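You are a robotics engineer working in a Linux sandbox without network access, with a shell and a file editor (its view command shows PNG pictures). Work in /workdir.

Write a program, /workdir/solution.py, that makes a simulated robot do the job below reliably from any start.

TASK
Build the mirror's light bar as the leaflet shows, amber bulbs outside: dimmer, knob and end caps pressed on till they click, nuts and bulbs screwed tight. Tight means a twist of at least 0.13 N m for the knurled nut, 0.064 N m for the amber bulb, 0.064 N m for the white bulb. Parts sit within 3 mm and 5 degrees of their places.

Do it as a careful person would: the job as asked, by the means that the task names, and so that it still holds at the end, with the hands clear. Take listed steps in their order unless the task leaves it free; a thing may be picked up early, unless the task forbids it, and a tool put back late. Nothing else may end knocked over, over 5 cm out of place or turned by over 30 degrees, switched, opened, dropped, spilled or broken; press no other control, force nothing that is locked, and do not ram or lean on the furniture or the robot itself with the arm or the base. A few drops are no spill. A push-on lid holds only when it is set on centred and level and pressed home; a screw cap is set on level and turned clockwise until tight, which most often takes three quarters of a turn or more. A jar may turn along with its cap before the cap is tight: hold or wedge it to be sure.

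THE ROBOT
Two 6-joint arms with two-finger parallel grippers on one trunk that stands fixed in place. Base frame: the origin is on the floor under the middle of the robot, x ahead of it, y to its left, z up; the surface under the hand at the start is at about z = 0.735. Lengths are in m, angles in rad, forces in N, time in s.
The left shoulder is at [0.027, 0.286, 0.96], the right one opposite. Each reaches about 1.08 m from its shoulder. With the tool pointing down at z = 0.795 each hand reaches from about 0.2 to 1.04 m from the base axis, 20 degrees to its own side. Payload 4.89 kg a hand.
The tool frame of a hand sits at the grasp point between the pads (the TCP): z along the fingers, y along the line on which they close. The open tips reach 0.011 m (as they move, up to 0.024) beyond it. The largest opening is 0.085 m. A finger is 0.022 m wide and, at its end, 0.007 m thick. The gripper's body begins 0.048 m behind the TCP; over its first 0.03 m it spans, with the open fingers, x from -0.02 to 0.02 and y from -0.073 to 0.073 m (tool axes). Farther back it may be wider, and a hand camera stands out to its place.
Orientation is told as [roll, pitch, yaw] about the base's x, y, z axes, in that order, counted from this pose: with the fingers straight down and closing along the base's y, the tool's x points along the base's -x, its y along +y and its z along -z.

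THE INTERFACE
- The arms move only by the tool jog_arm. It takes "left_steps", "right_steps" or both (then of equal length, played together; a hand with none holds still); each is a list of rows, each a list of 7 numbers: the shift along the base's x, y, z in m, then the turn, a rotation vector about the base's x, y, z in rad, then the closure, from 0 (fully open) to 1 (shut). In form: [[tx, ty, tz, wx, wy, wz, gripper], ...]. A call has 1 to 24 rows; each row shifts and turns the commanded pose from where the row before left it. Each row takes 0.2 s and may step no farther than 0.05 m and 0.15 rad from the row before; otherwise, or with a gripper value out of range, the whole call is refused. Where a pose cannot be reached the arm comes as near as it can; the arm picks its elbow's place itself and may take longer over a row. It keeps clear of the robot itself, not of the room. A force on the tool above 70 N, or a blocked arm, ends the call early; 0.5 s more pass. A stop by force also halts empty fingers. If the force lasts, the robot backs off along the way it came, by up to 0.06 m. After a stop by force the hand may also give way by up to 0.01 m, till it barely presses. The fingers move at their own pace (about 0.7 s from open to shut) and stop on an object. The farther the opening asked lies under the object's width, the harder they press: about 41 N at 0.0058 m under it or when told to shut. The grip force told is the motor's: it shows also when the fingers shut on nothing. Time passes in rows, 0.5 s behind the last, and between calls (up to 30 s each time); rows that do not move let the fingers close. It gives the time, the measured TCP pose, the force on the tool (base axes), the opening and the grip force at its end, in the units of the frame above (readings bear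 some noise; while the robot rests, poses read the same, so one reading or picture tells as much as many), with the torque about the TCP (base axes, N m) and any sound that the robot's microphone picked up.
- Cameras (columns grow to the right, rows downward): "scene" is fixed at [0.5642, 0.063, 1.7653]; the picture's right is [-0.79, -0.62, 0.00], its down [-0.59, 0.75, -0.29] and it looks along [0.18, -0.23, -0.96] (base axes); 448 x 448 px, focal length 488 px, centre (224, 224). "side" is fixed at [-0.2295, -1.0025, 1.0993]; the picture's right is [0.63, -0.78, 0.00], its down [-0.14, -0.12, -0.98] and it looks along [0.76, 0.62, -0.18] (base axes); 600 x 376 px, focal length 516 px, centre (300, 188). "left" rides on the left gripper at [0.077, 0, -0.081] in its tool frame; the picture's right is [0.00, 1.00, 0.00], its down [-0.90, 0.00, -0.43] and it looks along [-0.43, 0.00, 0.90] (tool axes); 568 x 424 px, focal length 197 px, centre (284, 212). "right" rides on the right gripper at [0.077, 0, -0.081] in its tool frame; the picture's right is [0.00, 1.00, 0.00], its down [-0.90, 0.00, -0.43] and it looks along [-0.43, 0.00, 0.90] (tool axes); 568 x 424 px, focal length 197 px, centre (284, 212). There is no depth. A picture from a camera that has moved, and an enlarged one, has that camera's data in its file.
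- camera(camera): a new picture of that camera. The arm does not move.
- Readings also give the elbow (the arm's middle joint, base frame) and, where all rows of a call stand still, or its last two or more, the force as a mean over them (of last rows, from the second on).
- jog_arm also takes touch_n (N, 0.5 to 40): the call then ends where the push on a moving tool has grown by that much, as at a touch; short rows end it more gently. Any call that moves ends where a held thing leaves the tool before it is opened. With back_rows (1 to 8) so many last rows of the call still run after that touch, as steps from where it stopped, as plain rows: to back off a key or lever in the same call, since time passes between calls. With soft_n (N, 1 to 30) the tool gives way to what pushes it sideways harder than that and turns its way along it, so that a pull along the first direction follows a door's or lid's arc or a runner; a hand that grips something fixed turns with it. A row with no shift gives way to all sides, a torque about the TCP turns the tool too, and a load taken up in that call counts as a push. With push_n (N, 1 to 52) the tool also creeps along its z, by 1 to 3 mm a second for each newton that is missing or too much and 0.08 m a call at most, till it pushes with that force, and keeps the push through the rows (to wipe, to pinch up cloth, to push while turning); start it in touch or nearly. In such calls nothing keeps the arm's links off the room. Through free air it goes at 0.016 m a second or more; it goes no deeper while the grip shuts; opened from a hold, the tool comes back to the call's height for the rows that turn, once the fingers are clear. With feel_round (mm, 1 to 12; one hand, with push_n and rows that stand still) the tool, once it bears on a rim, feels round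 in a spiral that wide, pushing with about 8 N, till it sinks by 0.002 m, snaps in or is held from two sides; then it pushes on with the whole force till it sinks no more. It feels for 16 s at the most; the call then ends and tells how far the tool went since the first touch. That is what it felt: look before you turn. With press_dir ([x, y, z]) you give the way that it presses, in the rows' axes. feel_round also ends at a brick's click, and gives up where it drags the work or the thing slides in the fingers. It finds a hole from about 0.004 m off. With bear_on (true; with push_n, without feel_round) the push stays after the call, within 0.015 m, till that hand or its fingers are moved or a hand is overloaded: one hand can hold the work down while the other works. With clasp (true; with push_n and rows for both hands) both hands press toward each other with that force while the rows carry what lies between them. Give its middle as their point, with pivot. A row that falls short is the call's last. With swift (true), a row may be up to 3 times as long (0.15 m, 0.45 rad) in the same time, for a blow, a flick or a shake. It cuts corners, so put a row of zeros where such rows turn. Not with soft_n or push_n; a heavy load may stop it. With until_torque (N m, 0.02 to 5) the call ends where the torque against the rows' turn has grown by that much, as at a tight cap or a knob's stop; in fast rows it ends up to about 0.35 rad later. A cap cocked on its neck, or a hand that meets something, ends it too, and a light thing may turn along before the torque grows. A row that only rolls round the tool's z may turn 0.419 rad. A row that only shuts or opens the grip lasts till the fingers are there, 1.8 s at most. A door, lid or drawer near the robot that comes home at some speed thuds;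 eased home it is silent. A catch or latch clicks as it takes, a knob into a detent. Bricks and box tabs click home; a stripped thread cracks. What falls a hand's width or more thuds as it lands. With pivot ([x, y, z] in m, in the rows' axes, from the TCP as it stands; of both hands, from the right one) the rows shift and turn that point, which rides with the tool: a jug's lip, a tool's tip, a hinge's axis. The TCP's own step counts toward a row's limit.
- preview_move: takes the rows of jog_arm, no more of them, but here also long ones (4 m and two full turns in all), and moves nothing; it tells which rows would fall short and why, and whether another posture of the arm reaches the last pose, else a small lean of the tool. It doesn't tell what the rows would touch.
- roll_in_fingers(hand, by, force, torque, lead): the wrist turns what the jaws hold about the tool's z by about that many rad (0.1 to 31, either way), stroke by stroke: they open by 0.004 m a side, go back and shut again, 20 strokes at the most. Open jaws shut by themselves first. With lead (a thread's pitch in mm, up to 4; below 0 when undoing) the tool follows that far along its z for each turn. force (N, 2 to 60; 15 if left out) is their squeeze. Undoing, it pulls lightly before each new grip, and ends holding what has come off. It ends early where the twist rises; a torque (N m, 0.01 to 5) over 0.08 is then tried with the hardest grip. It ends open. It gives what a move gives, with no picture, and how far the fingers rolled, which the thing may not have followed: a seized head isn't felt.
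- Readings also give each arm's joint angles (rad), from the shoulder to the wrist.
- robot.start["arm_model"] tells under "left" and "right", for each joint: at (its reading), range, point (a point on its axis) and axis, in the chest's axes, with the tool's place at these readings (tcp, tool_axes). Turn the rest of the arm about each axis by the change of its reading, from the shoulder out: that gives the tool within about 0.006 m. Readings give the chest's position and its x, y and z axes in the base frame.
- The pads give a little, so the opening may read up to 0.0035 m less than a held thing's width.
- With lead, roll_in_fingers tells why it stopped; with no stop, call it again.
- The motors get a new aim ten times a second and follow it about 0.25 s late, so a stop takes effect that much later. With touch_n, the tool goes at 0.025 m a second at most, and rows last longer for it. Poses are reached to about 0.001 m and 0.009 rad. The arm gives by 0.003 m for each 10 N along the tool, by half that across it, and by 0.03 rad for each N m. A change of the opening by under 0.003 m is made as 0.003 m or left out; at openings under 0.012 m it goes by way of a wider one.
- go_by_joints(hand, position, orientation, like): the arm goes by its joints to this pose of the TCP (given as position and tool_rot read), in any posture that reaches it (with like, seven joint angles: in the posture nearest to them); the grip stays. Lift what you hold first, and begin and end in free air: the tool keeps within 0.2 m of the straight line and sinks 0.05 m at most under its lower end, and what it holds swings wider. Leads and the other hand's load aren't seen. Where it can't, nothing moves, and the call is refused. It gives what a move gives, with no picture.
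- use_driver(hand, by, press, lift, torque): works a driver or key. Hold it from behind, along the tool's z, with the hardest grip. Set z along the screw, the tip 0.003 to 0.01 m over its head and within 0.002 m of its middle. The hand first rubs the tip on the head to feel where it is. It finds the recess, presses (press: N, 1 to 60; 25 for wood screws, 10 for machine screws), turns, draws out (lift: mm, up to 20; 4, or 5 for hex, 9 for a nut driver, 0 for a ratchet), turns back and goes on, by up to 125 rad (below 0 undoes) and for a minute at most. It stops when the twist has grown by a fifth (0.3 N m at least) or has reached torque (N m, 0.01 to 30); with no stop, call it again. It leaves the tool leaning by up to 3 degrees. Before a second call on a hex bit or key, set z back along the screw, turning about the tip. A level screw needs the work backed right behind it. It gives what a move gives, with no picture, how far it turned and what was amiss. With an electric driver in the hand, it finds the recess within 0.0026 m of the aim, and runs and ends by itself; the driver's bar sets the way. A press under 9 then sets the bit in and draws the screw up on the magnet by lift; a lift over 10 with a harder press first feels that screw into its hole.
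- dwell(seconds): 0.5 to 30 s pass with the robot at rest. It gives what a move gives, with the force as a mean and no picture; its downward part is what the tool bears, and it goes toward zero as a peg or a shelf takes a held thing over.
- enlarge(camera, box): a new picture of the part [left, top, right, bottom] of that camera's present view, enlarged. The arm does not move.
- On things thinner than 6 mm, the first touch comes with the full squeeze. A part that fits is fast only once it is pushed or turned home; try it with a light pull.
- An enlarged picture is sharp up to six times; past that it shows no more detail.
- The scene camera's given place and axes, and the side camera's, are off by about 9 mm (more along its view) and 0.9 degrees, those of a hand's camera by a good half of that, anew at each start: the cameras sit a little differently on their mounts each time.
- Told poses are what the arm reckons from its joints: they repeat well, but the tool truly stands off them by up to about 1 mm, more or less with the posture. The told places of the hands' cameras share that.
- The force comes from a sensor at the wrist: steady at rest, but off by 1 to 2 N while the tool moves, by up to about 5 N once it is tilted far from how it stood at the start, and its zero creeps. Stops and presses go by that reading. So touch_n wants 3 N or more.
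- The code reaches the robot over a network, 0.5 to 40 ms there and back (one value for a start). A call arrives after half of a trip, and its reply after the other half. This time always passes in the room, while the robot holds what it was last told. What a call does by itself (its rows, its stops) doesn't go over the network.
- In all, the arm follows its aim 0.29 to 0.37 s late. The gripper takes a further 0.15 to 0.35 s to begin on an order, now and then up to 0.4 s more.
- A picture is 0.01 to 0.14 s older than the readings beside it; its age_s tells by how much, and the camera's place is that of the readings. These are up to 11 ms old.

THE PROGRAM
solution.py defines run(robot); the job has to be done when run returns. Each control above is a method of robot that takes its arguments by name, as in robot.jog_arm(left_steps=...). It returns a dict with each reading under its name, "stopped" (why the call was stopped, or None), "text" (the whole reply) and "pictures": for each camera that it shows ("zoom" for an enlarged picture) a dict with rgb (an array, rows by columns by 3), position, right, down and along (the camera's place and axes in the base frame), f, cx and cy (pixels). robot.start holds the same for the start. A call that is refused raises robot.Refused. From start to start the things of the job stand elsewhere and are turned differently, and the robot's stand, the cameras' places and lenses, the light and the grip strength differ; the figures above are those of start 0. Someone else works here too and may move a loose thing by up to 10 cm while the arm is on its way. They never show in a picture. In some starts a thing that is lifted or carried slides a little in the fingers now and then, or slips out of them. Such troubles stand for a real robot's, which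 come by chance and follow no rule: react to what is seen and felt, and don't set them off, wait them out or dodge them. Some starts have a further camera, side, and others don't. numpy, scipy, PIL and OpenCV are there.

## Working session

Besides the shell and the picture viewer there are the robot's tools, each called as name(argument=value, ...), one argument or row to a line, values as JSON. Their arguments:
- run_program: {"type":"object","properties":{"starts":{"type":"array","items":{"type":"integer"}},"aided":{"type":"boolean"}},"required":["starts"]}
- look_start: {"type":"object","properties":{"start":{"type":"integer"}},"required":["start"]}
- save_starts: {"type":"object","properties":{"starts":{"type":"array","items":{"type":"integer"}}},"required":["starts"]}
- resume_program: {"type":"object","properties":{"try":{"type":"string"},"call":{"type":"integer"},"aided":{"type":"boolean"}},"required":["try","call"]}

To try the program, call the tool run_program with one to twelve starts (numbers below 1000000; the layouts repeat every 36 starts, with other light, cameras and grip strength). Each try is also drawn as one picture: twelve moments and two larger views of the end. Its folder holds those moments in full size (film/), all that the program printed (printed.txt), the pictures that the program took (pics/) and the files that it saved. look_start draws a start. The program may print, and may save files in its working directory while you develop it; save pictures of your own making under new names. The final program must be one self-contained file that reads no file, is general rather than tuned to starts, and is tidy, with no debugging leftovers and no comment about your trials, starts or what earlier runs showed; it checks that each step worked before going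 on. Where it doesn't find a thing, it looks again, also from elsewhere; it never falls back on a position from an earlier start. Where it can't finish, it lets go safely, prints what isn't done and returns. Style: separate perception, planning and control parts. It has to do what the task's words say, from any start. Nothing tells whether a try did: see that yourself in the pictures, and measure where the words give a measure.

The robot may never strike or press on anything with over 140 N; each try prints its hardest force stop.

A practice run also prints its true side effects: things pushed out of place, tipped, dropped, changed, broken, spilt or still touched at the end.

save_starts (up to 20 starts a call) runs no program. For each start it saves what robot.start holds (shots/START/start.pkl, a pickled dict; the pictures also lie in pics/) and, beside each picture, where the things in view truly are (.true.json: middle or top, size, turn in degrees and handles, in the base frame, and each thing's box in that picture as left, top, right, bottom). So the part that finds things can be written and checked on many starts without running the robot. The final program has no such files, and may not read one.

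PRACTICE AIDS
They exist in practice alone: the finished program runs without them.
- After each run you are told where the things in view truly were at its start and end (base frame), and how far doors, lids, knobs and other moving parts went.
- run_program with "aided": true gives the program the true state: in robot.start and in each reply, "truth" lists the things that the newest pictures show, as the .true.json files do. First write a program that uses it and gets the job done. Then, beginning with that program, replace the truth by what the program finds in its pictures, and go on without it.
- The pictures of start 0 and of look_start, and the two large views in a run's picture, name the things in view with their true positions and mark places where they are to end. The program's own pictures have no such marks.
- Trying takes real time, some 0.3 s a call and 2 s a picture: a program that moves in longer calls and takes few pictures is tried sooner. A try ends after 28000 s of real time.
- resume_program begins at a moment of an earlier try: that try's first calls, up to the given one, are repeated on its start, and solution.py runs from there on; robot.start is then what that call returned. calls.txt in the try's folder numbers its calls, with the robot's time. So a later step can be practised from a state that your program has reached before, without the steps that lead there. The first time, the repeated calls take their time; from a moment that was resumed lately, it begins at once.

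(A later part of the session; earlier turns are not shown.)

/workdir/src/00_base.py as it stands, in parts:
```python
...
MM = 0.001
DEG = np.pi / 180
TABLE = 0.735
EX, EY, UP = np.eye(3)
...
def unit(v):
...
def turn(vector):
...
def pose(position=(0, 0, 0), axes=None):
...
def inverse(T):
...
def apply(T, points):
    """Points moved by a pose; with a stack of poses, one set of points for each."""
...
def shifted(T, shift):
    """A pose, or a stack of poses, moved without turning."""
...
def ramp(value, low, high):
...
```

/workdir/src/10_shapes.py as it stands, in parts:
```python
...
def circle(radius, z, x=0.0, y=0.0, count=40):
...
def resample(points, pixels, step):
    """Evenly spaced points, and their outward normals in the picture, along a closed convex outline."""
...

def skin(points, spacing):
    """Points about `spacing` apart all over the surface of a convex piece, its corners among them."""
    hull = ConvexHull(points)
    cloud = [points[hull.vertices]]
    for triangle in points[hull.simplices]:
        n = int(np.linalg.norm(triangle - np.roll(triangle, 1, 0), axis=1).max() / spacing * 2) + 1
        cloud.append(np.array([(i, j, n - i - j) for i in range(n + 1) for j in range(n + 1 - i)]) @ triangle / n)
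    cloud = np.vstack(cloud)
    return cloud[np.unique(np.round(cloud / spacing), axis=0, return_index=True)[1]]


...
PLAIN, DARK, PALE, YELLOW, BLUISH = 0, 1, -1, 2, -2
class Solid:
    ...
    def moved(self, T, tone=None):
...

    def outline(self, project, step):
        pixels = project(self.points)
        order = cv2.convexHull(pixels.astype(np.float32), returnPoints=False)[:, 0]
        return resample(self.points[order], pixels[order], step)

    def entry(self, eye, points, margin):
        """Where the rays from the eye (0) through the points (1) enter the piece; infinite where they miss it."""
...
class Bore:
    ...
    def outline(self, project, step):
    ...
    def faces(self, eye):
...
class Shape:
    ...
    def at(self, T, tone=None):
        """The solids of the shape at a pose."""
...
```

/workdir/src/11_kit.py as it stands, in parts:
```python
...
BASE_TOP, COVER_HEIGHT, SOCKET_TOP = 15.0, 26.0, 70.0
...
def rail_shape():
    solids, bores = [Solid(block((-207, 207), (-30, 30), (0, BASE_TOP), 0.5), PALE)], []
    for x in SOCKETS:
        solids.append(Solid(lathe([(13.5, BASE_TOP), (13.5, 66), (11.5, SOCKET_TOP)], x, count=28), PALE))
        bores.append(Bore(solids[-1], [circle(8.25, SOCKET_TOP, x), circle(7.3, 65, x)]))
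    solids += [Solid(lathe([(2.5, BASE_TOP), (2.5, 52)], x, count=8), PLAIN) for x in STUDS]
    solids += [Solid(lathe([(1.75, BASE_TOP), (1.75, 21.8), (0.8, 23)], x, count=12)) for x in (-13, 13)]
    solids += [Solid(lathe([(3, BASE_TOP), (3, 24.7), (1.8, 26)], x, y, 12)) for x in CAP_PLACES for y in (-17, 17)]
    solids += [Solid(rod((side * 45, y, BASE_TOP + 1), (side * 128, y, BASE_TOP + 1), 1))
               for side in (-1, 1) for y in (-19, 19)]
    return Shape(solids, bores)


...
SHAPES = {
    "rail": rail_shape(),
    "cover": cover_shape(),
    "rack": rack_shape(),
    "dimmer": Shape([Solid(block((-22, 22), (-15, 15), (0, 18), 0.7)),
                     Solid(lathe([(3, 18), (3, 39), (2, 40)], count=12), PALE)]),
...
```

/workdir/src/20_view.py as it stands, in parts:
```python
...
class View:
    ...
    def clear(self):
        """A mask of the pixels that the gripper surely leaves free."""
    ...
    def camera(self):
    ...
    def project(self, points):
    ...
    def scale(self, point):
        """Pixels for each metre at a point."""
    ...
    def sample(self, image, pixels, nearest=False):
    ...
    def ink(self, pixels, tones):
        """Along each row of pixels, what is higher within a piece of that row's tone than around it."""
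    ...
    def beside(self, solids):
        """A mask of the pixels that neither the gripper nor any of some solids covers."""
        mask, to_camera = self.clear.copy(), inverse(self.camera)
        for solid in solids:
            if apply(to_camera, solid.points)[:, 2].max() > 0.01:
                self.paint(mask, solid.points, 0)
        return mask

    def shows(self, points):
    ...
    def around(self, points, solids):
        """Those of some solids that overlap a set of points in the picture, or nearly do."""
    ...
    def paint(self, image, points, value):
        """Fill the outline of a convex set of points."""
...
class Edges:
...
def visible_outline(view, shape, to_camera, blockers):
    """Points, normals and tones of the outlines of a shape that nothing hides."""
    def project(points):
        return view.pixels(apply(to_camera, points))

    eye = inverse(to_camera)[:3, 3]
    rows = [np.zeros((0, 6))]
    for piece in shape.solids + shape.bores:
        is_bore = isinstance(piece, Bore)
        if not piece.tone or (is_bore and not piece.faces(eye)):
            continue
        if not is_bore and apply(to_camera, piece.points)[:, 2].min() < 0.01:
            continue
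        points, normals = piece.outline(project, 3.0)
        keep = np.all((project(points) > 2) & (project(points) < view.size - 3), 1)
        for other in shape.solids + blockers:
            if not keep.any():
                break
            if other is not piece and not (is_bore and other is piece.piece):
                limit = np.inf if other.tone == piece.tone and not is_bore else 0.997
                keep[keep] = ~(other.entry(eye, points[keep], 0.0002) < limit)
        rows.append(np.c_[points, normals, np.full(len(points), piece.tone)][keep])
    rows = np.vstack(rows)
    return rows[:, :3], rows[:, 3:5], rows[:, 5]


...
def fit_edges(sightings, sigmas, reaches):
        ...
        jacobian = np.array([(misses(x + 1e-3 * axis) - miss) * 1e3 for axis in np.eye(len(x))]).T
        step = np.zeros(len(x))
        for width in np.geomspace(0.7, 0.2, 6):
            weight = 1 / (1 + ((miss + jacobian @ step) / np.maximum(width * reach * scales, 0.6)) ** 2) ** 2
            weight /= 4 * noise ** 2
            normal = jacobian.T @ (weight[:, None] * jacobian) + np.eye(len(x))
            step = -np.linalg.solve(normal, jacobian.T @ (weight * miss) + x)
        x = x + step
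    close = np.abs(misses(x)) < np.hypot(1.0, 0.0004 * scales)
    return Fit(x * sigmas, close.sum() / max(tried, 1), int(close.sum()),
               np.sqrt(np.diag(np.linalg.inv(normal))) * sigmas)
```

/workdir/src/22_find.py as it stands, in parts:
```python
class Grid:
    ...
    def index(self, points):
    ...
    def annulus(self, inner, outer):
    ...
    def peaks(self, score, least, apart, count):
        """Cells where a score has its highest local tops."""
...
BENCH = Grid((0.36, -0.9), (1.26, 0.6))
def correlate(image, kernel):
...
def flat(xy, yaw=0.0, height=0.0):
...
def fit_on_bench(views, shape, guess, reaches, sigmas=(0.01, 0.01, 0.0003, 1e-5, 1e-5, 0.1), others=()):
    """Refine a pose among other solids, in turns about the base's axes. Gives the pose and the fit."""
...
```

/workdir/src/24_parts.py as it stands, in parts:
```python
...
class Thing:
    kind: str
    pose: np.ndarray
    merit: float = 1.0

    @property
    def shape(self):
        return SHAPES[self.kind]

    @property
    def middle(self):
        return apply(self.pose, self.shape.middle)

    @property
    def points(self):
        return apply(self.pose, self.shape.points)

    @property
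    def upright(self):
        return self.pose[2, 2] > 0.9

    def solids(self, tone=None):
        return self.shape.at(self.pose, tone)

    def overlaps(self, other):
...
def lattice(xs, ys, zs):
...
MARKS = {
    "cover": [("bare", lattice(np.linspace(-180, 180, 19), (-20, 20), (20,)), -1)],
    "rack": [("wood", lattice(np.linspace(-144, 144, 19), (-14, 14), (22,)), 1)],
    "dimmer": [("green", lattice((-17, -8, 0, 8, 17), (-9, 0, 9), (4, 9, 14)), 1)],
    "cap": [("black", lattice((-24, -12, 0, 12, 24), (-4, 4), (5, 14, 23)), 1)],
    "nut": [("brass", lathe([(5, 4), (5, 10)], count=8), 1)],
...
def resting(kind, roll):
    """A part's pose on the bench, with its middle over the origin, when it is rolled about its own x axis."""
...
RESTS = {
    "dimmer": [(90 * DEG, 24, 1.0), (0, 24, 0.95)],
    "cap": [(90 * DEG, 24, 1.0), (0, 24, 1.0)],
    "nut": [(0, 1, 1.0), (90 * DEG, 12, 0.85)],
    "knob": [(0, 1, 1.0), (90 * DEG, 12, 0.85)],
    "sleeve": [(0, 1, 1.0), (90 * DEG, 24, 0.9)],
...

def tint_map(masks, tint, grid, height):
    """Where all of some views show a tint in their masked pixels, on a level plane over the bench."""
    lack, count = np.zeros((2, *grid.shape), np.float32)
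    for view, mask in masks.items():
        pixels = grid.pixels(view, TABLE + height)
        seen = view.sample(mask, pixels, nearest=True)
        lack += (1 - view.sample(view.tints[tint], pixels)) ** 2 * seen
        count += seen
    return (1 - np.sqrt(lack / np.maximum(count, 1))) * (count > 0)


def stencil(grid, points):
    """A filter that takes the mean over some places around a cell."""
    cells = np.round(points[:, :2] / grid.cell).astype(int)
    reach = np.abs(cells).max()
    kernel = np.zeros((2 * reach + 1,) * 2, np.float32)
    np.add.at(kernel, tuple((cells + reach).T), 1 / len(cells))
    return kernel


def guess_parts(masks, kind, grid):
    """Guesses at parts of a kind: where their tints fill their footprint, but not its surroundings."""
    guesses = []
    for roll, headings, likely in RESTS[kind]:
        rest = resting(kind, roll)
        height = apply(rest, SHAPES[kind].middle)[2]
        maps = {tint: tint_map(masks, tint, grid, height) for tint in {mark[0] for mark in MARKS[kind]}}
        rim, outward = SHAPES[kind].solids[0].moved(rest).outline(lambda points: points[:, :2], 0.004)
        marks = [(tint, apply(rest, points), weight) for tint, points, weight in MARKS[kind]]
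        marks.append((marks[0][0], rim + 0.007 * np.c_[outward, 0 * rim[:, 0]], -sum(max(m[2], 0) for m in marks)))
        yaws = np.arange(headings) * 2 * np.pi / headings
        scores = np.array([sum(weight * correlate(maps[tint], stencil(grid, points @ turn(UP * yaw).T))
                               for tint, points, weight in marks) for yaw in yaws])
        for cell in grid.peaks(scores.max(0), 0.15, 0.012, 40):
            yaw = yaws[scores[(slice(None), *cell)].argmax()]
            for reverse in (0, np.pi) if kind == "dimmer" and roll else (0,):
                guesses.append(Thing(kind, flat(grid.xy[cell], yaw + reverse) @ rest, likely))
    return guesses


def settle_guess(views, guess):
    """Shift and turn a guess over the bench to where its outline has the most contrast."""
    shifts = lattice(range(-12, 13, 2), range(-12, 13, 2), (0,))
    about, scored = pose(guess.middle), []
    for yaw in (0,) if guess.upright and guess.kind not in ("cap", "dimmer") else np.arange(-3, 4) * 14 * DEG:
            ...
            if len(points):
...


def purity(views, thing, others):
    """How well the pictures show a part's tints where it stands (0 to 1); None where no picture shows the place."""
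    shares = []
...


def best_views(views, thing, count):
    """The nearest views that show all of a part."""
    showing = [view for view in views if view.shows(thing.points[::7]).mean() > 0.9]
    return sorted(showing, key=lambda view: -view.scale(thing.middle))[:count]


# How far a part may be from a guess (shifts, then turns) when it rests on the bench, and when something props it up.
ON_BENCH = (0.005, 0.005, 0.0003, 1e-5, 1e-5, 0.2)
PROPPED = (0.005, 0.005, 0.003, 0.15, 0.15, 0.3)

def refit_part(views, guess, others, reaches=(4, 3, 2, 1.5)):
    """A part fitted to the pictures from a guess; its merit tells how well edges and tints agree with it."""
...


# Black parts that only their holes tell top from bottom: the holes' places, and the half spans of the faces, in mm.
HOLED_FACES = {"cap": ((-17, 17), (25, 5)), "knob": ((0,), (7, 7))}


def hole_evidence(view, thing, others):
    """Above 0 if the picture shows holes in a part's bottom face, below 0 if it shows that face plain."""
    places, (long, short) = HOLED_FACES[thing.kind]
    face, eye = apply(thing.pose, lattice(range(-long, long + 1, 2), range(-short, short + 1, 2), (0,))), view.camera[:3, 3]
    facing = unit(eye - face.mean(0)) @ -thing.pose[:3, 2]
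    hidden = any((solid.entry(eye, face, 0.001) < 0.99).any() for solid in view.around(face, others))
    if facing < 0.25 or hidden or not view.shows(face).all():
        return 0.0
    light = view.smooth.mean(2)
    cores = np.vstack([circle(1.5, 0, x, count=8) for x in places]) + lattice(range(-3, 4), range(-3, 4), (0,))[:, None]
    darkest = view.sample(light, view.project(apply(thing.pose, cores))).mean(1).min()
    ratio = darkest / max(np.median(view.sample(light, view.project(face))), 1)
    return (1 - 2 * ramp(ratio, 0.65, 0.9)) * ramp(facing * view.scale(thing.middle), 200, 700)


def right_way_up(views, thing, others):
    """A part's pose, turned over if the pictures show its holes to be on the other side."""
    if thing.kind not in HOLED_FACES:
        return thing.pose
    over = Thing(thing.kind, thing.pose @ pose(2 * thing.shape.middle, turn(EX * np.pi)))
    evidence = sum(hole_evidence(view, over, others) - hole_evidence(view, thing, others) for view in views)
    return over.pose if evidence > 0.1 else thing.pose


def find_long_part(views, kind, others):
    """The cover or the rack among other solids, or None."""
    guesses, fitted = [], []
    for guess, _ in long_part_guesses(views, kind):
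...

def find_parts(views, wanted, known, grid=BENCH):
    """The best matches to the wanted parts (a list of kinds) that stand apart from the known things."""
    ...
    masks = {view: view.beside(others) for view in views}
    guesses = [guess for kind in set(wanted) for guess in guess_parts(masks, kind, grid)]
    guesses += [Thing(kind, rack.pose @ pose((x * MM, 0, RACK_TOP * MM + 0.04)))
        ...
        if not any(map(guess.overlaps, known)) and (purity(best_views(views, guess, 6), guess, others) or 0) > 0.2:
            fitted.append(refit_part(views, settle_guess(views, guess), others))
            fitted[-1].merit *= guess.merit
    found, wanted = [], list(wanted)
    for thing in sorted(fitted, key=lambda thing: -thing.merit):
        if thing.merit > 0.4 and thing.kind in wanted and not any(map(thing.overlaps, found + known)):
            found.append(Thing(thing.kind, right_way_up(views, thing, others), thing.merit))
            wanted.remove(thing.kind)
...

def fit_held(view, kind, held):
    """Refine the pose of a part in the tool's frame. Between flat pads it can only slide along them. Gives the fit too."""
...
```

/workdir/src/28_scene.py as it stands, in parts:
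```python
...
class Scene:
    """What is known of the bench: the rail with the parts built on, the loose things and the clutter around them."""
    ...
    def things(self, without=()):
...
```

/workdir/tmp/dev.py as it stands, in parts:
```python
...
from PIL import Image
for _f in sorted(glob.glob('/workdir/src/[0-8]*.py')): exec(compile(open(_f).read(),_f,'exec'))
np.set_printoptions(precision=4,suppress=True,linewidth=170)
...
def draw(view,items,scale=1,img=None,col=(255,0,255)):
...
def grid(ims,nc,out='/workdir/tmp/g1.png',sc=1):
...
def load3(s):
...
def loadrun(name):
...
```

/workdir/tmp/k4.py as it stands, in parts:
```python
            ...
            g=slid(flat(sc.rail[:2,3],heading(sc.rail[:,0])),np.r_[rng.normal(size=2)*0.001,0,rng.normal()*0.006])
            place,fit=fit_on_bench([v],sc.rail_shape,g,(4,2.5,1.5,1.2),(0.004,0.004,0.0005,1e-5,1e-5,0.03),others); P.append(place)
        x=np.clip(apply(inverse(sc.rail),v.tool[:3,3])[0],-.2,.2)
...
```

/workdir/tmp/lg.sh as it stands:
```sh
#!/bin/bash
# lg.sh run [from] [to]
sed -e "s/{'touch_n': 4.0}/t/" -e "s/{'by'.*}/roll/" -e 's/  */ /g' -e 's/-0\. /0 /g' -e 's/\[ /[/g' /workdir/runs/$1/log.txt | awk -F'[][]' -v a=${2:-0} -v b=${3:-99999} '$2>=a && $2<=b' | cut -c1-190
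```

View /workdir/tmp/g1.png

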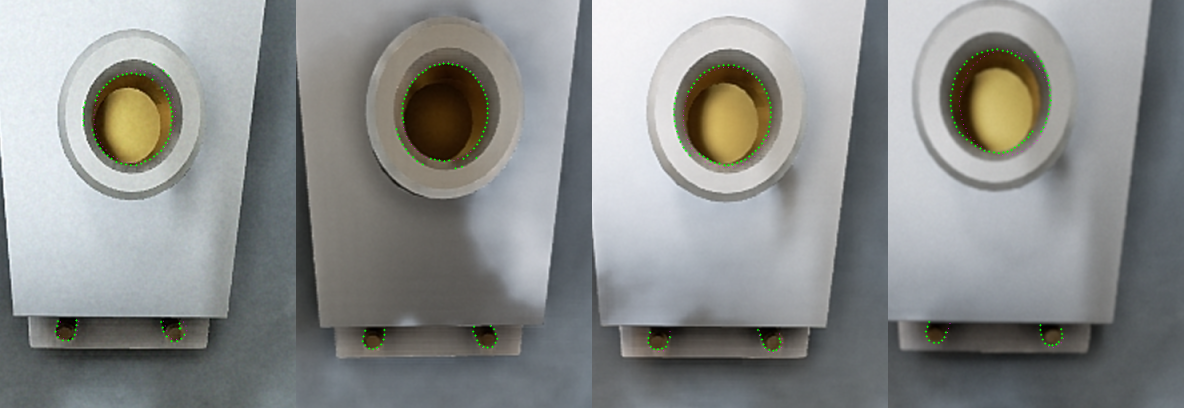

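View /workdir/tmp/leaf.png

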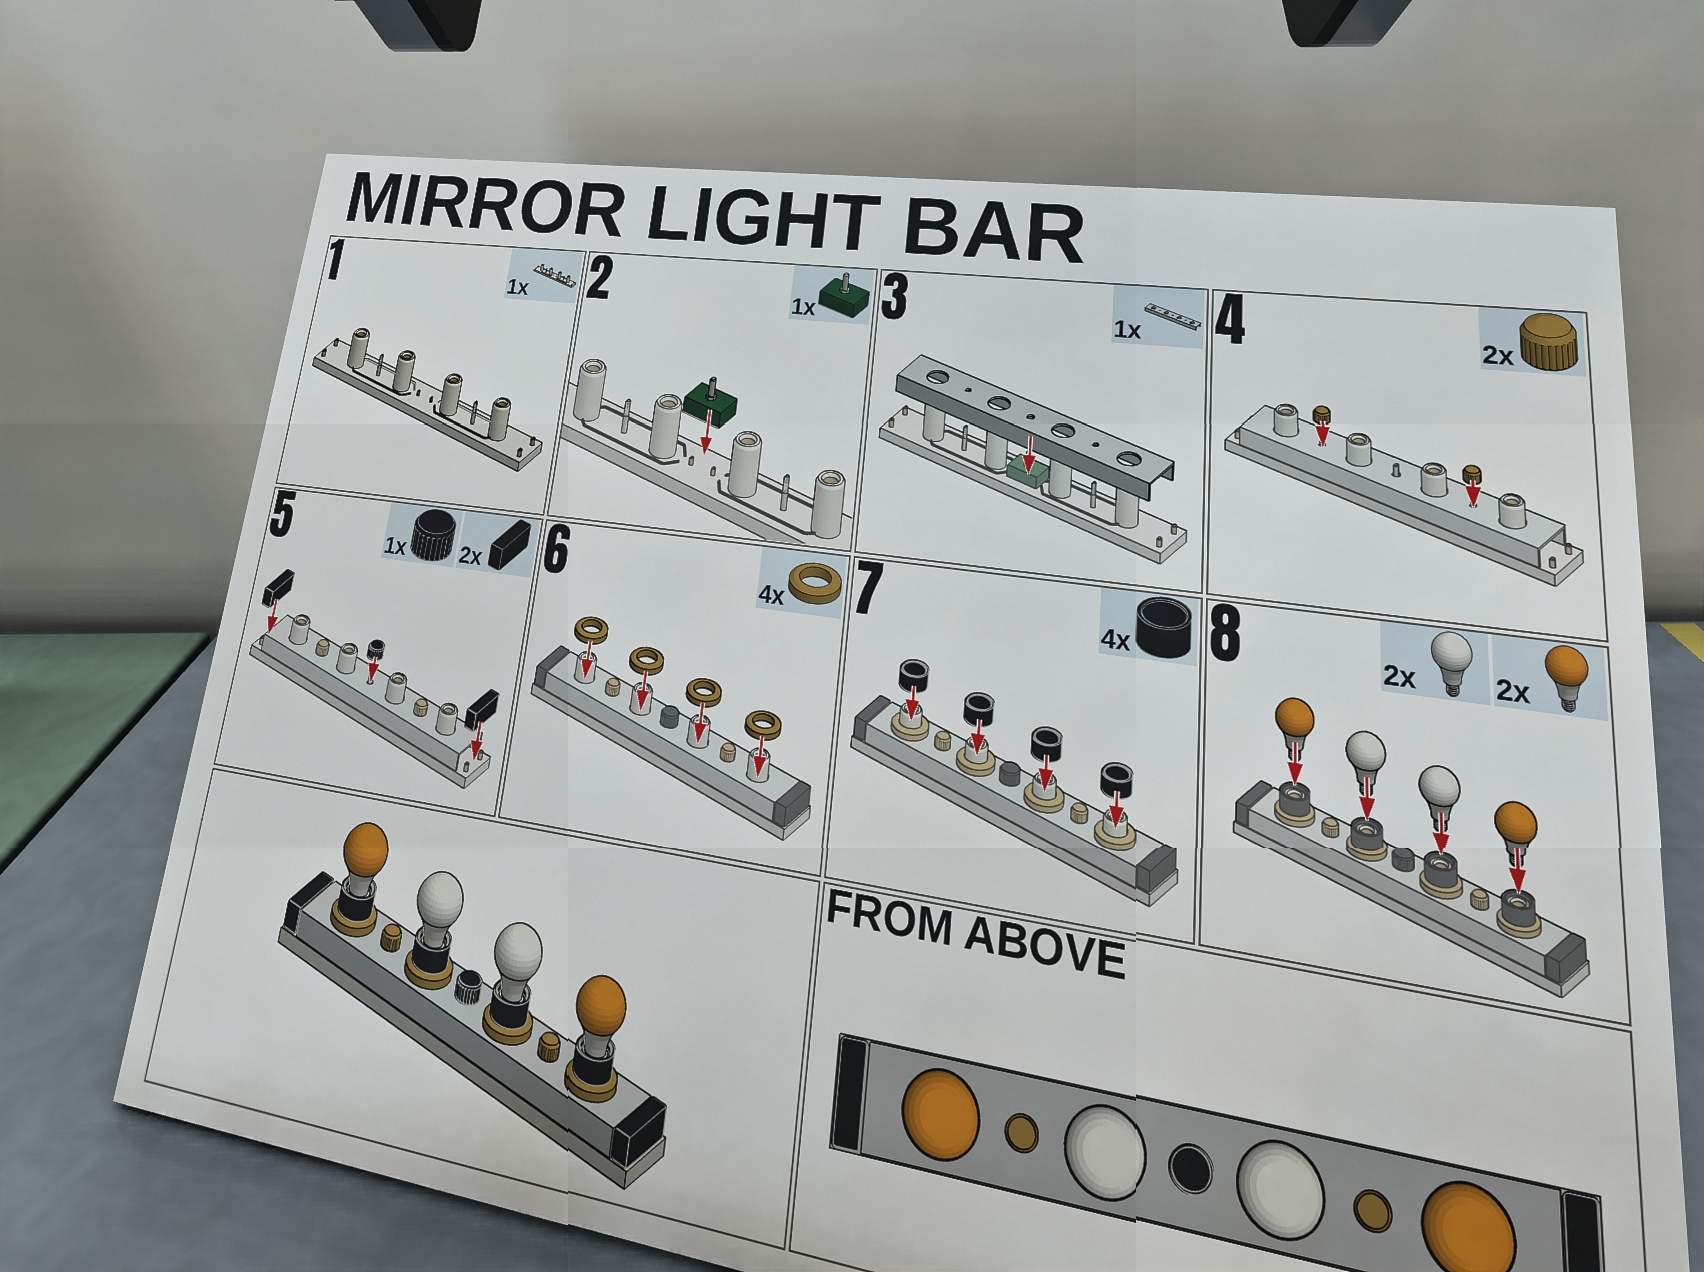

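```bash
cd /workdir; cp -r src tmp/src_022; python3 - <<'E'
import re
def sub(f,a,b,n=1):
    s=open(f).read(); assert s.count(a)>=1,(f,a); open(f,'w').write(s.replace(a,b) if n==0 else s.replace(a,b,n))
sub('src/11_kit.py','[circle(8.25, SOCKET_TOP, x), circle(7.3, 65, x)]))','[circle(8.5, SOCKET_TOP, x), circle(7.5, 65, x)], YELLOW))')
sub('src/10_shapes.py','''    def outline(self, project, step):
        pixels = project(self.points)
        order = cv2.convexHull(pixels.astype(np.float32), returnPoints=False)[:, 0]
        return resample(self.points[order], pixels[order], step)
''','''    def before(self, to_camera):
        """The corners of so much of the piece as lies in front of a camera."""
        depth = apply(to_camera, self.points)[:, 2] - 0.03
        front, back = self.points[depth > 0][:, None], self.points[depth <= 0]
        share = depth[depth > 0][:, None] / (depth[depth > 0][:, None] - depth[depth <= 0])
        return np.vstack([front[:, 0], (front + share[..., None] * (back - front)).reshape(-1, 3)])
''')
sub('src/10_shapes.py','''def skin(points, spacing):''','''def silhouette(points, project, step):
    """Points and normals along the outline of a convex set of points."""
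    pixels = project(points)
    order = cv2.convexHull(pixels.astype(np.float32), returnPoints=False)[:, 0]
    return resample(points[order], pixels[order], step)


def skin(points, spacing):''')
sub('src/20_view.py','''        if not piece.tone or (is_bore and not piece.faces(eye)):
            continue
        if not is_bore and apply(to_camera, piece.points)[:, 2].min() < 0.01:
            continue
        points, normals = piece.outline(project, 3.0)
''','''        if piece.tone and is_bore and piece.faces(eye) and apply(to_camera, piece.rims[0])[:, 2].min() > 0.01:
            points, normals = piece.outline(project, 3.0)
        elif piece.tone and not is_bore and len(corners := piece.before(to_camera)):
            points, normals = silhouette(corners, project, 3.0)
        else:
            continue
''')
sub('src/20_view.py','''        mask, to_camera = self.clear.copy(), inverse(self.camera)
        for solid in solids:
            if apply(to_camera, solid.points)[:, 2].max() > 0.01:
                self.paint(mask, solid.points, 0)
''','''        mask, to_camera = self.clear.copy(), inverse(self.camera)
        for solid in solids:
            if len(corners := solid.before(to_camera)):
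                self.paint(mask, corners, 0)
''')
sub('src/20_view.py','np.hypot(1.0, 0.0004 * scales)','np.hypot(1.0, 0.0005 * scales)')
sub('src/24_parts.py','SHAPES[kind].solids[0].moved(rest).outline(lambda points: points[:, :2], 0.004)','silhouette(apply(rest, SHAPES[kind].solids[0].points), lambda points: points[:, :2], 0.004)')
E
sed -i 's/^for var in .*/for var in [(YELLOW,8.5,7.5,65)]:/; s/(0.004,0.004,0.0005,1e-5,1e-5,0.03)/(0.003,0.003,0.0005,1e-5,1e-5,0.015)/' tmp/k4.py; python3 tmp/k4.py 2>&1 | sed 's/np.float64//g'; head -30 tmp/c2.py; cat tmp/truth.py
```

```text
60
(2, 8.5, 7.5, 65) sup mean 0.864 <.6: 3 rep [0.01 0.31 5.52] dev [0.23 0.7  2.74] [(3, 160, (0.29), 29), (4, 281, (0.53), 58), (4, 436, (0.44), 24)]
exec(open('/workdir/tmp/dev.py').read())
MM_=pickle.load(open('tmp/mounts.pkl','rb'))
from collections import defaultdict
def table_colour(v):
    s=v.smooth[::4,::4].reshape(-1,3); pix=np.stack(np.meshgrid(np.arange(0,v.size[0],4),np.arange(0,v.size[1],4)),-1).reshape(-1,2).astype(float)
    r,g,b=s.T
    ok=(v.clear[::4,::4].ravel()>0)&(b>0.99*r)&(b>0.96*g)&(b<1.45*r)&(g>75)&(g<205)
    return np.median(s[ok],0),ok.mean()
S=defaultdict(list); ims=[]
for s in (1,4,6,8,9,16):
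    D=pickle.load(open(f'runs/009_start{s}/D.pkl','rb'))
    Vs=[View(p,h,T,0.0852,MM_[s]) for t,h,T,p in D]
    tc=[table_colour(v) for v in Vs]; print(s,[tuple(int(c) for c in t[0]) for t in tc[::3]],round(min(t[1] for t in tc),2))
    for v,(c,_) in zip(Vs,tc):
        N=v.smooth/c
        for t in truth(s):
            k={'brass rosette':'rosette','lamp sleeve':'sleeve','knurled nut':'nut','dimmer knob':'knob','end cap':'cap','dimmer module':'dimmer'}.get(t['name'])
            if not k: continue
            p=np.array(t['centre']); P=p+(circle(18.5,3) if k=='rosette' else circle(15.5,0) if k=='sleeve' else circle(5,0,count=12))
            if k=='dimmer': P=P+UP*0.012
            px=v.project(P)[None]
            if v.sample(v.clear,px,True).min()==0: continue
            S[k].append(np.median(v.sample(N,px)[0],0))
    for i in (1,6):
        v=Vs[i]; L=np.log(v.smooth/tc[i][0]+0.03); r,g,b=L.transpose(2,0,1)
        ims+= [v.rgb[::-1,::-1],np.clip(np.dstack([128+(r-g)*300,128+(g-b)*150,128+g*150]),0,255).astype(np.uint8)[::-1,::-1]]
for k,a in S.items():
    L=np.log(np.array(a)+0.03); F=np.c_[L[:,1],L[:,0]-L[:,1],L[:,1]-L[:,2]]
    print(k,len(a),'lum,r-g,g-b',np.percentile(F,[3,50,97],axis=0).T.round(2).tolist())
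pickle.dump(ims,open('tmp/ims.pkl','wb'))
import json,pickle,glob
def truth(s):
    T={}
    for f in glob.glob(f'/workdir/shots/{s}/pics/*.true.json'):
        for t in json.load(open(f))['things']:
            T[(t['name'],tuple(t['centre']))]=t
    return list(T.values())
```

```bash
cd /workdir; cat > tmp/ed.py <<'E'
def sub(f,a,b):
    f='/workdir/src/'+f; s=open(f).read(); assert s.count(a)==1,(f,s.count(a),a); open(f,'w').write(s.replace(a,b))
def rep(f,start,end,b):
    """replace from start marker up to (not including) end marker"""
    f='/workdir/src/'+f; s=open(f).read(); assert s.count(start)==1,(f,s.count(start),start); i=s.index(start); j=s.index(end,i+1) if end else len(s); open(f,'w').write(s[:i]+b+s[j:])
E
python3 - <<'E'
exec(open('/workdir/tmp/ed.py').read())
F='24_parts.py'
sub(F,'''    merit: float = 1.0

''','''    merit: float = 1.0  # how well the pictures agree with it
    evidence: float = 0.0  # how strongly they speak against its being the other way up

''')
sub(F,'''    def solids(self, tone=None):
        return self.shape.at(self.pose, tone)
''','''    @property
    def propped(self):
        """Whether it rests on something else than the bare bench alone."""
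        rests = [resting(self.kind, roll)[2, 2] for roll, _, _ in RESTS.get(self.kind, [(0, 0, 0)])]
        return self.points[:, 2].min() > TABLE + 0.004 or np.abs(np.abs(rests) - abs(self.pose[2, 2])).min() > 0.1

    def solids(self, tone=None):
        return self.shape.at(self.pose, tone)
''')
rep(F,'def settle_guess(','def purity(','''def settle(views, guess, turns, shifts):
    """For each turn of a guess about its middle, the shift where its outline has the most contrast; the best first."""
    about, views, scored = pose(guess.middle), best_views(views, guess, 4), []
    for axes in turns:
        place, score = about @ pose(axes=axes) @ inverse(about) @ guess.pose, np.zeros(len(shifts))
        for view in views:
            points, normals, tones = visible_outline(view, guess.shape, inverse(view.camera) @ place, [])
            if len(points):
                pixels = view.project(apply(place, points)[:, None] + shifts)
                step = normals[:, None] * max(0.002 * view.scale(guess.middle), 2)
                score += np.clip(view.ink(pixels - step, tones) - view.ink(pixels + step, tones), 0, 0.3).mean(0)
        scored.append((score.max(), shifted(place, shifts[score.argmax()])))
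    return [Thing(guess.kind, place) for _, place in sorted(scored, key=lambda pair: -pair[0])]


def settle_on_bench(views, guess):
    yaws = (0,) if guess.upright and guess.kind not in ("cap", "dimmer") else np.arange(-3, 4) * 14 * DEG
    return settle(views, guess, [turn(UP * yaw) for yaw in yaws], lattice(range(-12, 13, 2), range(-12, 13, 2), (0,)))[0]


''')
rep(F,'def best_views(','# How far a part may','''def best_views(views, thing, count):
    """The nearest views that show all or most of a part."""
    shown = {view: view.shows(thing.points[::5]).mean() for view in views}
    return sorted((view for view in views if shown[view] > 0.65),
                  key=lambda view: -view.scale(thing.middle) * shown[view] ** 4)[:count]


''')
rep(F,'def refit_part(','# Black parts that','''def refit_part(views, guess, others, sigmas=ON_BENCH):
    """A part fitted to the pictures from a guess; its merit tells how well edges and tints agree with it."""
    views = best_views(views, guess, 6)
    if not views:
        return replace(guess, merit=0.0)
    place, fit = fit_on_bench(views, guess.shape, guess.pose, (4, 3, 2, 1.5), sigmas, others)
    pure = purity(views, Thing(guess.kind, place), others) or 0
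    return replace(guess, pose=place, merit=fit.support * np.sqrt(pure) * (1 - 0.25 / len(views) ** 2))


''')
rep(F,'# Black parts that','def find_long_part(','''# Black parts that only their holes tell top from bottom: the holes' places, and the half spans of the faces, in mm.
HOLED_FACES = {"cap": ((-17, 17), (25, 5)), "knob": ((0,), (7, 7))}


def hole_evidence(view, thing, others):
    """Above 0 if the picture shows holes in a part's bottom face, below 0 if it shows that face plain."""
    places, (long, short) = HOLED_FACES[thing.kind]
    face, eye = apply(thing.pose, lattice(range(-long, long + 1, 2), range(-short, short + 1, 2), (0,))), view.camera[:3, 3]
    facing = unit(eye - face.mean(0)) @ -thing.pose[:3, 2]
    hidden = any((solid.entry(eye, face, 0.001) < 0.99).any() for solid in view.around(face, others))
    if facing < 0.25 or hidden or not view.shows(face).all():
        return 0.0
    light, shifts = view.smooth.mean(2), lattice(range(-3, 4), range(-3, 4), (0,))[:, None]

    def ring(radius, x):
        return view.sample(light, view.project(apply(thing.pose, circle(radius, 0, x, count=16) + shifts)))

    ratio = np.mean([ring(1.5, x).mean(1) / np.maximum(np.percentile(ring(6, x), 30, axis=1), 1) for x in places], 0).min()
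    return (1 - 2 * ramp(ratio, 0.65, 0.95)) * ramp(facing * view.scale(thing.middle), 200, 700)


def right_way_up(views, thing, others):
    """A part, turned over if all pictures so far speak for that."""
    over = replace(thing, pose=thing.pose @ pose(2 * thing.shape.middle, turn(EX * np.pi)))
    evidence = thing.evidence
    if thing.kind in HOLED_FACES:
        evidence += sum(hole_evidence(view, thing, others) - hole_evidence(view, over, others) for view in views)
    return replace(over, evidence=-evidence) if evidence < -0.1 else replace(thing, evidence=evidence)


''')
sub(F,'''            fitted.append(refit_part(views, settle_guess(views, guess), others))
            fitted[-1].merit *= guess.merit
''','''            settled = settle_on_bench(views, guess)
            for sigmas, likely in [(ON_BENCH, 1.0)] + [(PROPPED, 0.85)] * ("bulb" in guess.kind):
                fitted.append(refit_part(views, settled, others, sigmas))
                fitted[-1].merit *= likely * guess.merit
''')
sub(F,'found.append(Thing(thing.kind, right_way_up(views, thing, others), thing.merit))','found.append(right_way_up(views, thing, others))')
sub(F,'def find_parts(views, wanted, known, grid=BENCH):','def find_parts(views, wanted, known):')
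sub(F,'guess_parts(masks, kind, grid)]','guess_parts(masks, kind)]')
s=open('/workdir/src/'+F).read()
i=s.index('def tint_map('); j=s.index('def settle(')
blk=s[i:j].replace('def tint_map(masks, tint, grid, height)','def tint_map(masks, tint, height)').replace('def stencil(grid, points)','def stencil(points)').replace('def guess_parts(masks, kind, grid)','def guess_parts(masks, kind)').replace('tint_map(masks, tint, grid, height)','tint_map(masks, tint, height)').replace('stencil(grid, ','stencil(').replace('grid.','BENCH.')
open('/workdir/src/'+F,'w').write(s[:i]+blk+s[j:])
sub(F,'def fit_held(','''def find_stray(views, kind, known):
    """A part that has come to rest in any pose, on the bench or on the known things; or None."""
    shape, tint = SHAPES[kind], MARKS[kind][0][0]
    alike = [thing for thing in known if thing.kind in MARKS and MARKS[thing.kind][0][0] == tint]
    masks = {view: view.beside([solid for thing in alike for solid in thing.solids()]) for view in views}
    others = [solid for thing in known for solid in thing.solids()]
    radius, heights = np.ptp(shape.solids[0].points, axis=0).max() / 2 / MM, np.arange(8, 100, 6) * MM
    scores = np.array([correlate(tints, BENCH.annulus(0, radius)) - correlate(tints, BENCH.annulus(radius + 4, radius + 10))
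                       for tints in (tint_map(masks, tint, height) for height in heights)])
    turns, shifts = Rotation.random(300, random_state=0).as_matrix(), lattice(*[range(-9, 10, 3)] * 3)
    fitted = []
    for cell in BENCH.peaks(scores.max(0), 0.12, 0.02, 6):
        blob = Thing(kind, shifted(flat(BENCH.xy[cell], height=heights[scores[(slice(None), *cell)].argmax()]), -shape.middle))
        fitted += [refit_part(views, guess, others, PROPPED) for guess in settle(views, blob, turns, shifts)[:5]]
    fitted = [thing for thing in fitted if thing.merit > 0.4 and not any(map(thing.overlaps, alike))]
    return right_way_up(views, max(fitted, key=lambda thing: thing.merit), others) if fitted else None


def fit_held(''')
E
cat > tmp/k6.py <<'E'
exec(open('/workdir/tmp/dev.py').read())
D,view=loadrun('022_start2'); ns=[r[0] for r in D['rec'] if 371<r[0]<=415]; views=[view(n) for n in ns]
st=D['states'][415]; sc=Scene(); sc.rail=st['rail']; sc.built=[Thing(*a) for a in st['built']]; sc.loose=[Thing(*a) for a in st['loose']]
t0=time.time(); t=find_stray(views,'rosette',sc.things()); print(time.time()-t0,t and (t.middle,t.pose[:3,2],t.merit,t.propped))
ims=[]
for v in best_views(views,t,4):
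    im=draw(v,[(t.shape,t.pose)],scale=2); c=(v.project(t.middle)*2).astype(int); ims.append(im[max(c[1]-130,0):c[1]+130,max(c[0]-130,0):c[0]+130])
grid(ims,4)
E
python3 tmp/k6.py
```

```text
Traceback (most recent call last):
  File "/workdir/tmp/k6.py", line 3, in <module>
    st=D['states'][415]; sc=Scene(); sc.rail=st['rail']; sc.built=[Thing(*a) for a in st['built']]; sc.loose=[Thing(*a) for a in st['loose']]
       ~~~~~~~~~~~^^^^^
KeyError: 415
```

View /workdir/tmp/g1.png

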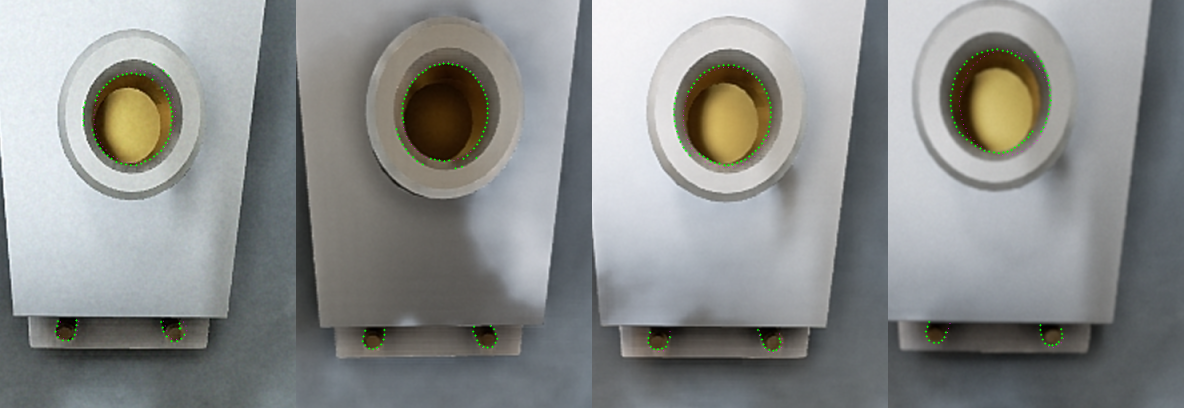

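```bash
cd /workdir; sed -i "s/st=D\['states'\]\[415\]/st=D['states'][431]; st['loose'].append(('rosette',flat((0.583,-0.099)))); st['built'].pop()/" tmp/k6.py; python3 tmp/k6.py
```

```text
16.457141399383545 (array([0.7538, 0.0053, 0.7935]), array([ 0.4111, -0.48  , -0.7749]), np.float64(0.6756132924355113), np.True_)
```

View /workdir/tmp/g1.png

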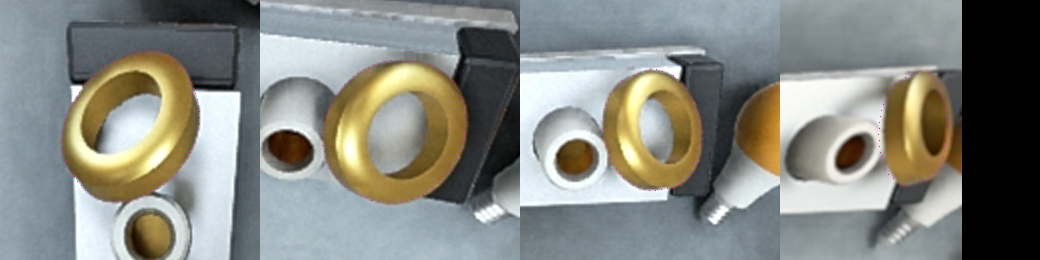

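```bash
cd /workdir; cat >> tmp/k6.py <<'E'
others=sc.solids()
def both(views,t,others,sig):
    over=replace(t,pose=t.pose@pose(2*t.shape.middle,turn(EX*np.pi)))
    return [round(float(refit_part(views,refit_part(views,x,others,sig),others,sig).merit),2) for x in (t,over)]
print('stray',both(views,t,others,PROPPED))
for s in SET:
    views,sc=load3(s); out=[]
    for t in sc.loose:
        o=sc.solids([t])
        if t.kind=='rosette': out.append(both(views,t,o,ON_BENCH))
        if t.kind in HOLED_FACES:
            over=replace(t,pose=t.pose@pose(2*t.shape.middle,turn(EX*np.pi)))
            out.append((t.kind[0],round(t.pose[2,2]),round(sum(hole_evidence(v,t,o) for v in views),1),round(sum(hole_evidence(v,over,o) for v in views),1)))
    print(s,str(sorted(out,key=lambda a:type(a)==list)).replace('np.float64','').replace('np.float32','').replace(' ',''))
E
python3 tmp/k6.py
```

```text
16.629385232925415 (array([0.7538, 0.0053, 0.7935]), array([ 0.4111, -0.48  , -0.7749]), np.float64(0.6756132924355113), np.True_)
stray [0.66, 0.67]
0 [('c',0,0.0,(0.5)),('c',0,(0.8),(-0.2)),('k',1,0.0,(-8.3)),[0.83,0.57],[0.77,0.77],[0.76,0.64],[0.74,0.84]]
5 [('c',0,0.0,(2.6)),('c',0,(-1.1),0.0),('k',1,0.0,(-2.1)),[0.78,0.68],[0.78,0.81],[0.77,0.69],[0.72,0.86]]
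9 [('c',0,(1.2),0.0),('c',0,(2.1),0.0),('k',1,0.0,(-10.5)),[0.76,0.62],[0.71,0.5],[0.69,0.64],[0.68,0.56]]
10 [('c',0,(0.2),0.0),('c',1,0.0,(-6.2)),('k',1,0.0,(-8.8)),[0.72,0.42],[0.72,0.59],[0.71,0.75],[0.69,0.69]]
12 [('c',0,(4.5),0.0),('c',0,0.0,(-0.7)),('k',1,0.0,(-7.1)),[0.76,0.72],[0.71,0.68],[0.69,0.66],[0.66,0.66]]
15 [('c',0,0.0,(2.9)),('c',0,0.0,0.0),('k',1,0.0,(-10.6)),[0.74,0.79],[0.73,0.62],[0.76,0.73],[0.68,0.69]]
16 [('c',0,(1.8),0.0),('c',0,(0.0),0.0),('k',1,0.0,(-9.2)),[0.78,0.66],[0.76,0.73],[0.74,0.64],[0.73,0.67]]
21 [('c',0,(-0.6),0.0),('c',0,(0.4),(0.0)),('k',1,0.0,(-5.5)),[0.73,0.67],[0.71,0.48],[0.7,0.55],[0.71,0.64]]
26 [('c',1,0.0,(-6.6)),('c',1,0.0,(-3.9)),('k',1,0.0,(-2.5)),[0.87,0.64],[0.75,0.62],[0.72,0.61],[0.7,0.5]]
32 [('c',0,(2.1),0.0),('c',1,0.0,(-4.9)),('k',1,0.0,(-6.1)),[0.71,0.56],[0.6,0.57],[0.57,0.82],[0.57,0.45]]
33 [('c',0,(1.1),0.0),('c',0,(0.5),0.0),('k',1,0.0,(-4.4)),[0.72,0.56],[0.72,0.52],[0.71,0.47],[0.68,0.44]]
34 [('c',0,(0.3),0.0),('c',0,(1.4),0.0),('k',1,0.0,(-6.7)),[0.78,0.77],[0.78,0.62],[0.72,0.62],[0.71,0.68]]
```

```bash
cd /workdir; tmp/lg.sh 022_start4 172 187 | cut -c1-110; for r in 021_start0 022_start1 022_start2 022_start3 022_start4; do tmp/lg.sh $r | awk '/MOVE/{k=$4} /feel err/{f=$6} /push_n/{p=p" "$4$6} /snap/{p=p" SNAP"} /inserted/{if(k~/knob|cap|dimmer/)printf "%s touch %s%s end %s; ",k,f,p,$6; p=""}'; echo; done
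```

```text
[172] held knob fit [-1.1 -0.2 1.4 0. -0.4 0 ] sup 0.92 n 44 spread [0.6 0.2 0.8 0.6 4.5 0.6]
[172] rail True [-1.6 0.5 0.1] -1.08 sup 0.62 n 136 [0.14 0.19]
[175] r t z 80.9 F [0. -0.4 0.8] op 0.0236 TOUCH stopped in row 3 (right hand)=the force on the tool changed b
[175] feel err [0.6 0.6 12.1 -0.2 -0.2 0.1]
[176] r {'push_n': 26} z 70.9 F [-6.2 -2.3 25.5] op 0.0236 
[179] eased z 71.0 [0.7 -0.6 1.2]
[180] r {'push_n': 44} z 65.0 F [-10.3 -1. 44.4] op 0.0232 snap 
[183] eased z 65.1 [3. 0.5 3.4]
[183] inserted True [1.4 0.9 -6.7 0.2 -0.1 -0.2]
[187] rail True [-1.2 0.9 -0.1] -0.25 sup 0.64 n 75 [0.31 0.13]
[187] seated? [-0.5 -0.2 -0.4 0. -0.1 0 ] 1.00
[187] MOVE 524s cap right at [0.934, -0.514] tilt 0,0 cost 6.8 -> [0.608, -0.081]
dimmer touch 9. 24}42.0 SNAP end -0.1; cap touch 22.8 24}59.0 24,3} end 16.8; cap touch 23.3 24}59.2 24,3} end 17.4; cap touch 22.5 24}58.9 24,3} end 22.7; cap touch 12.8 24}40.4 SNAP end 0.6; knob touch 11.8 24}71.3 SNAP end -0.4; cap touch 17.8 24}49.1 24,3} end 3.2; 
dimmer touch 9.6 26}41.9 SNAP end -0.6; knob touch 3.9 26}64.3 SNAP end -7.5; cap touch 12.4 26}36.1 SNAP 26}33.8 end -6.9; cap touch 4.3 26}34.4 SNAP 26}34.4 end -6.2; 
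dimmer touch 10.2 26}42.0 SNAP end 0.2; cap touch 11.9 26}38.1 SNAP end -1.5; cap touch 12.8 26}39.7 SNAP end -0.4; knob touch 11.6 26}65.0 SNAP 26}64.5 end -7.1; 
dimmer touch 10. 26}42.5 SNAP end -0.1; cap touch 12.7 26}38.3 SNAP end -2.8; knob touch 4.3 26}64.9 SNAP end -6.; 
dimmer touch 9.7 26}41.8 SNAP end 0.; cap touch 13.4 26}40.3 SNAP end 0.4; knob touch 12.1 26}70.9 44}65.0 SNAP end -6.7; cap touch 3.9 26}39.6 SNAP end -0.3; 
```

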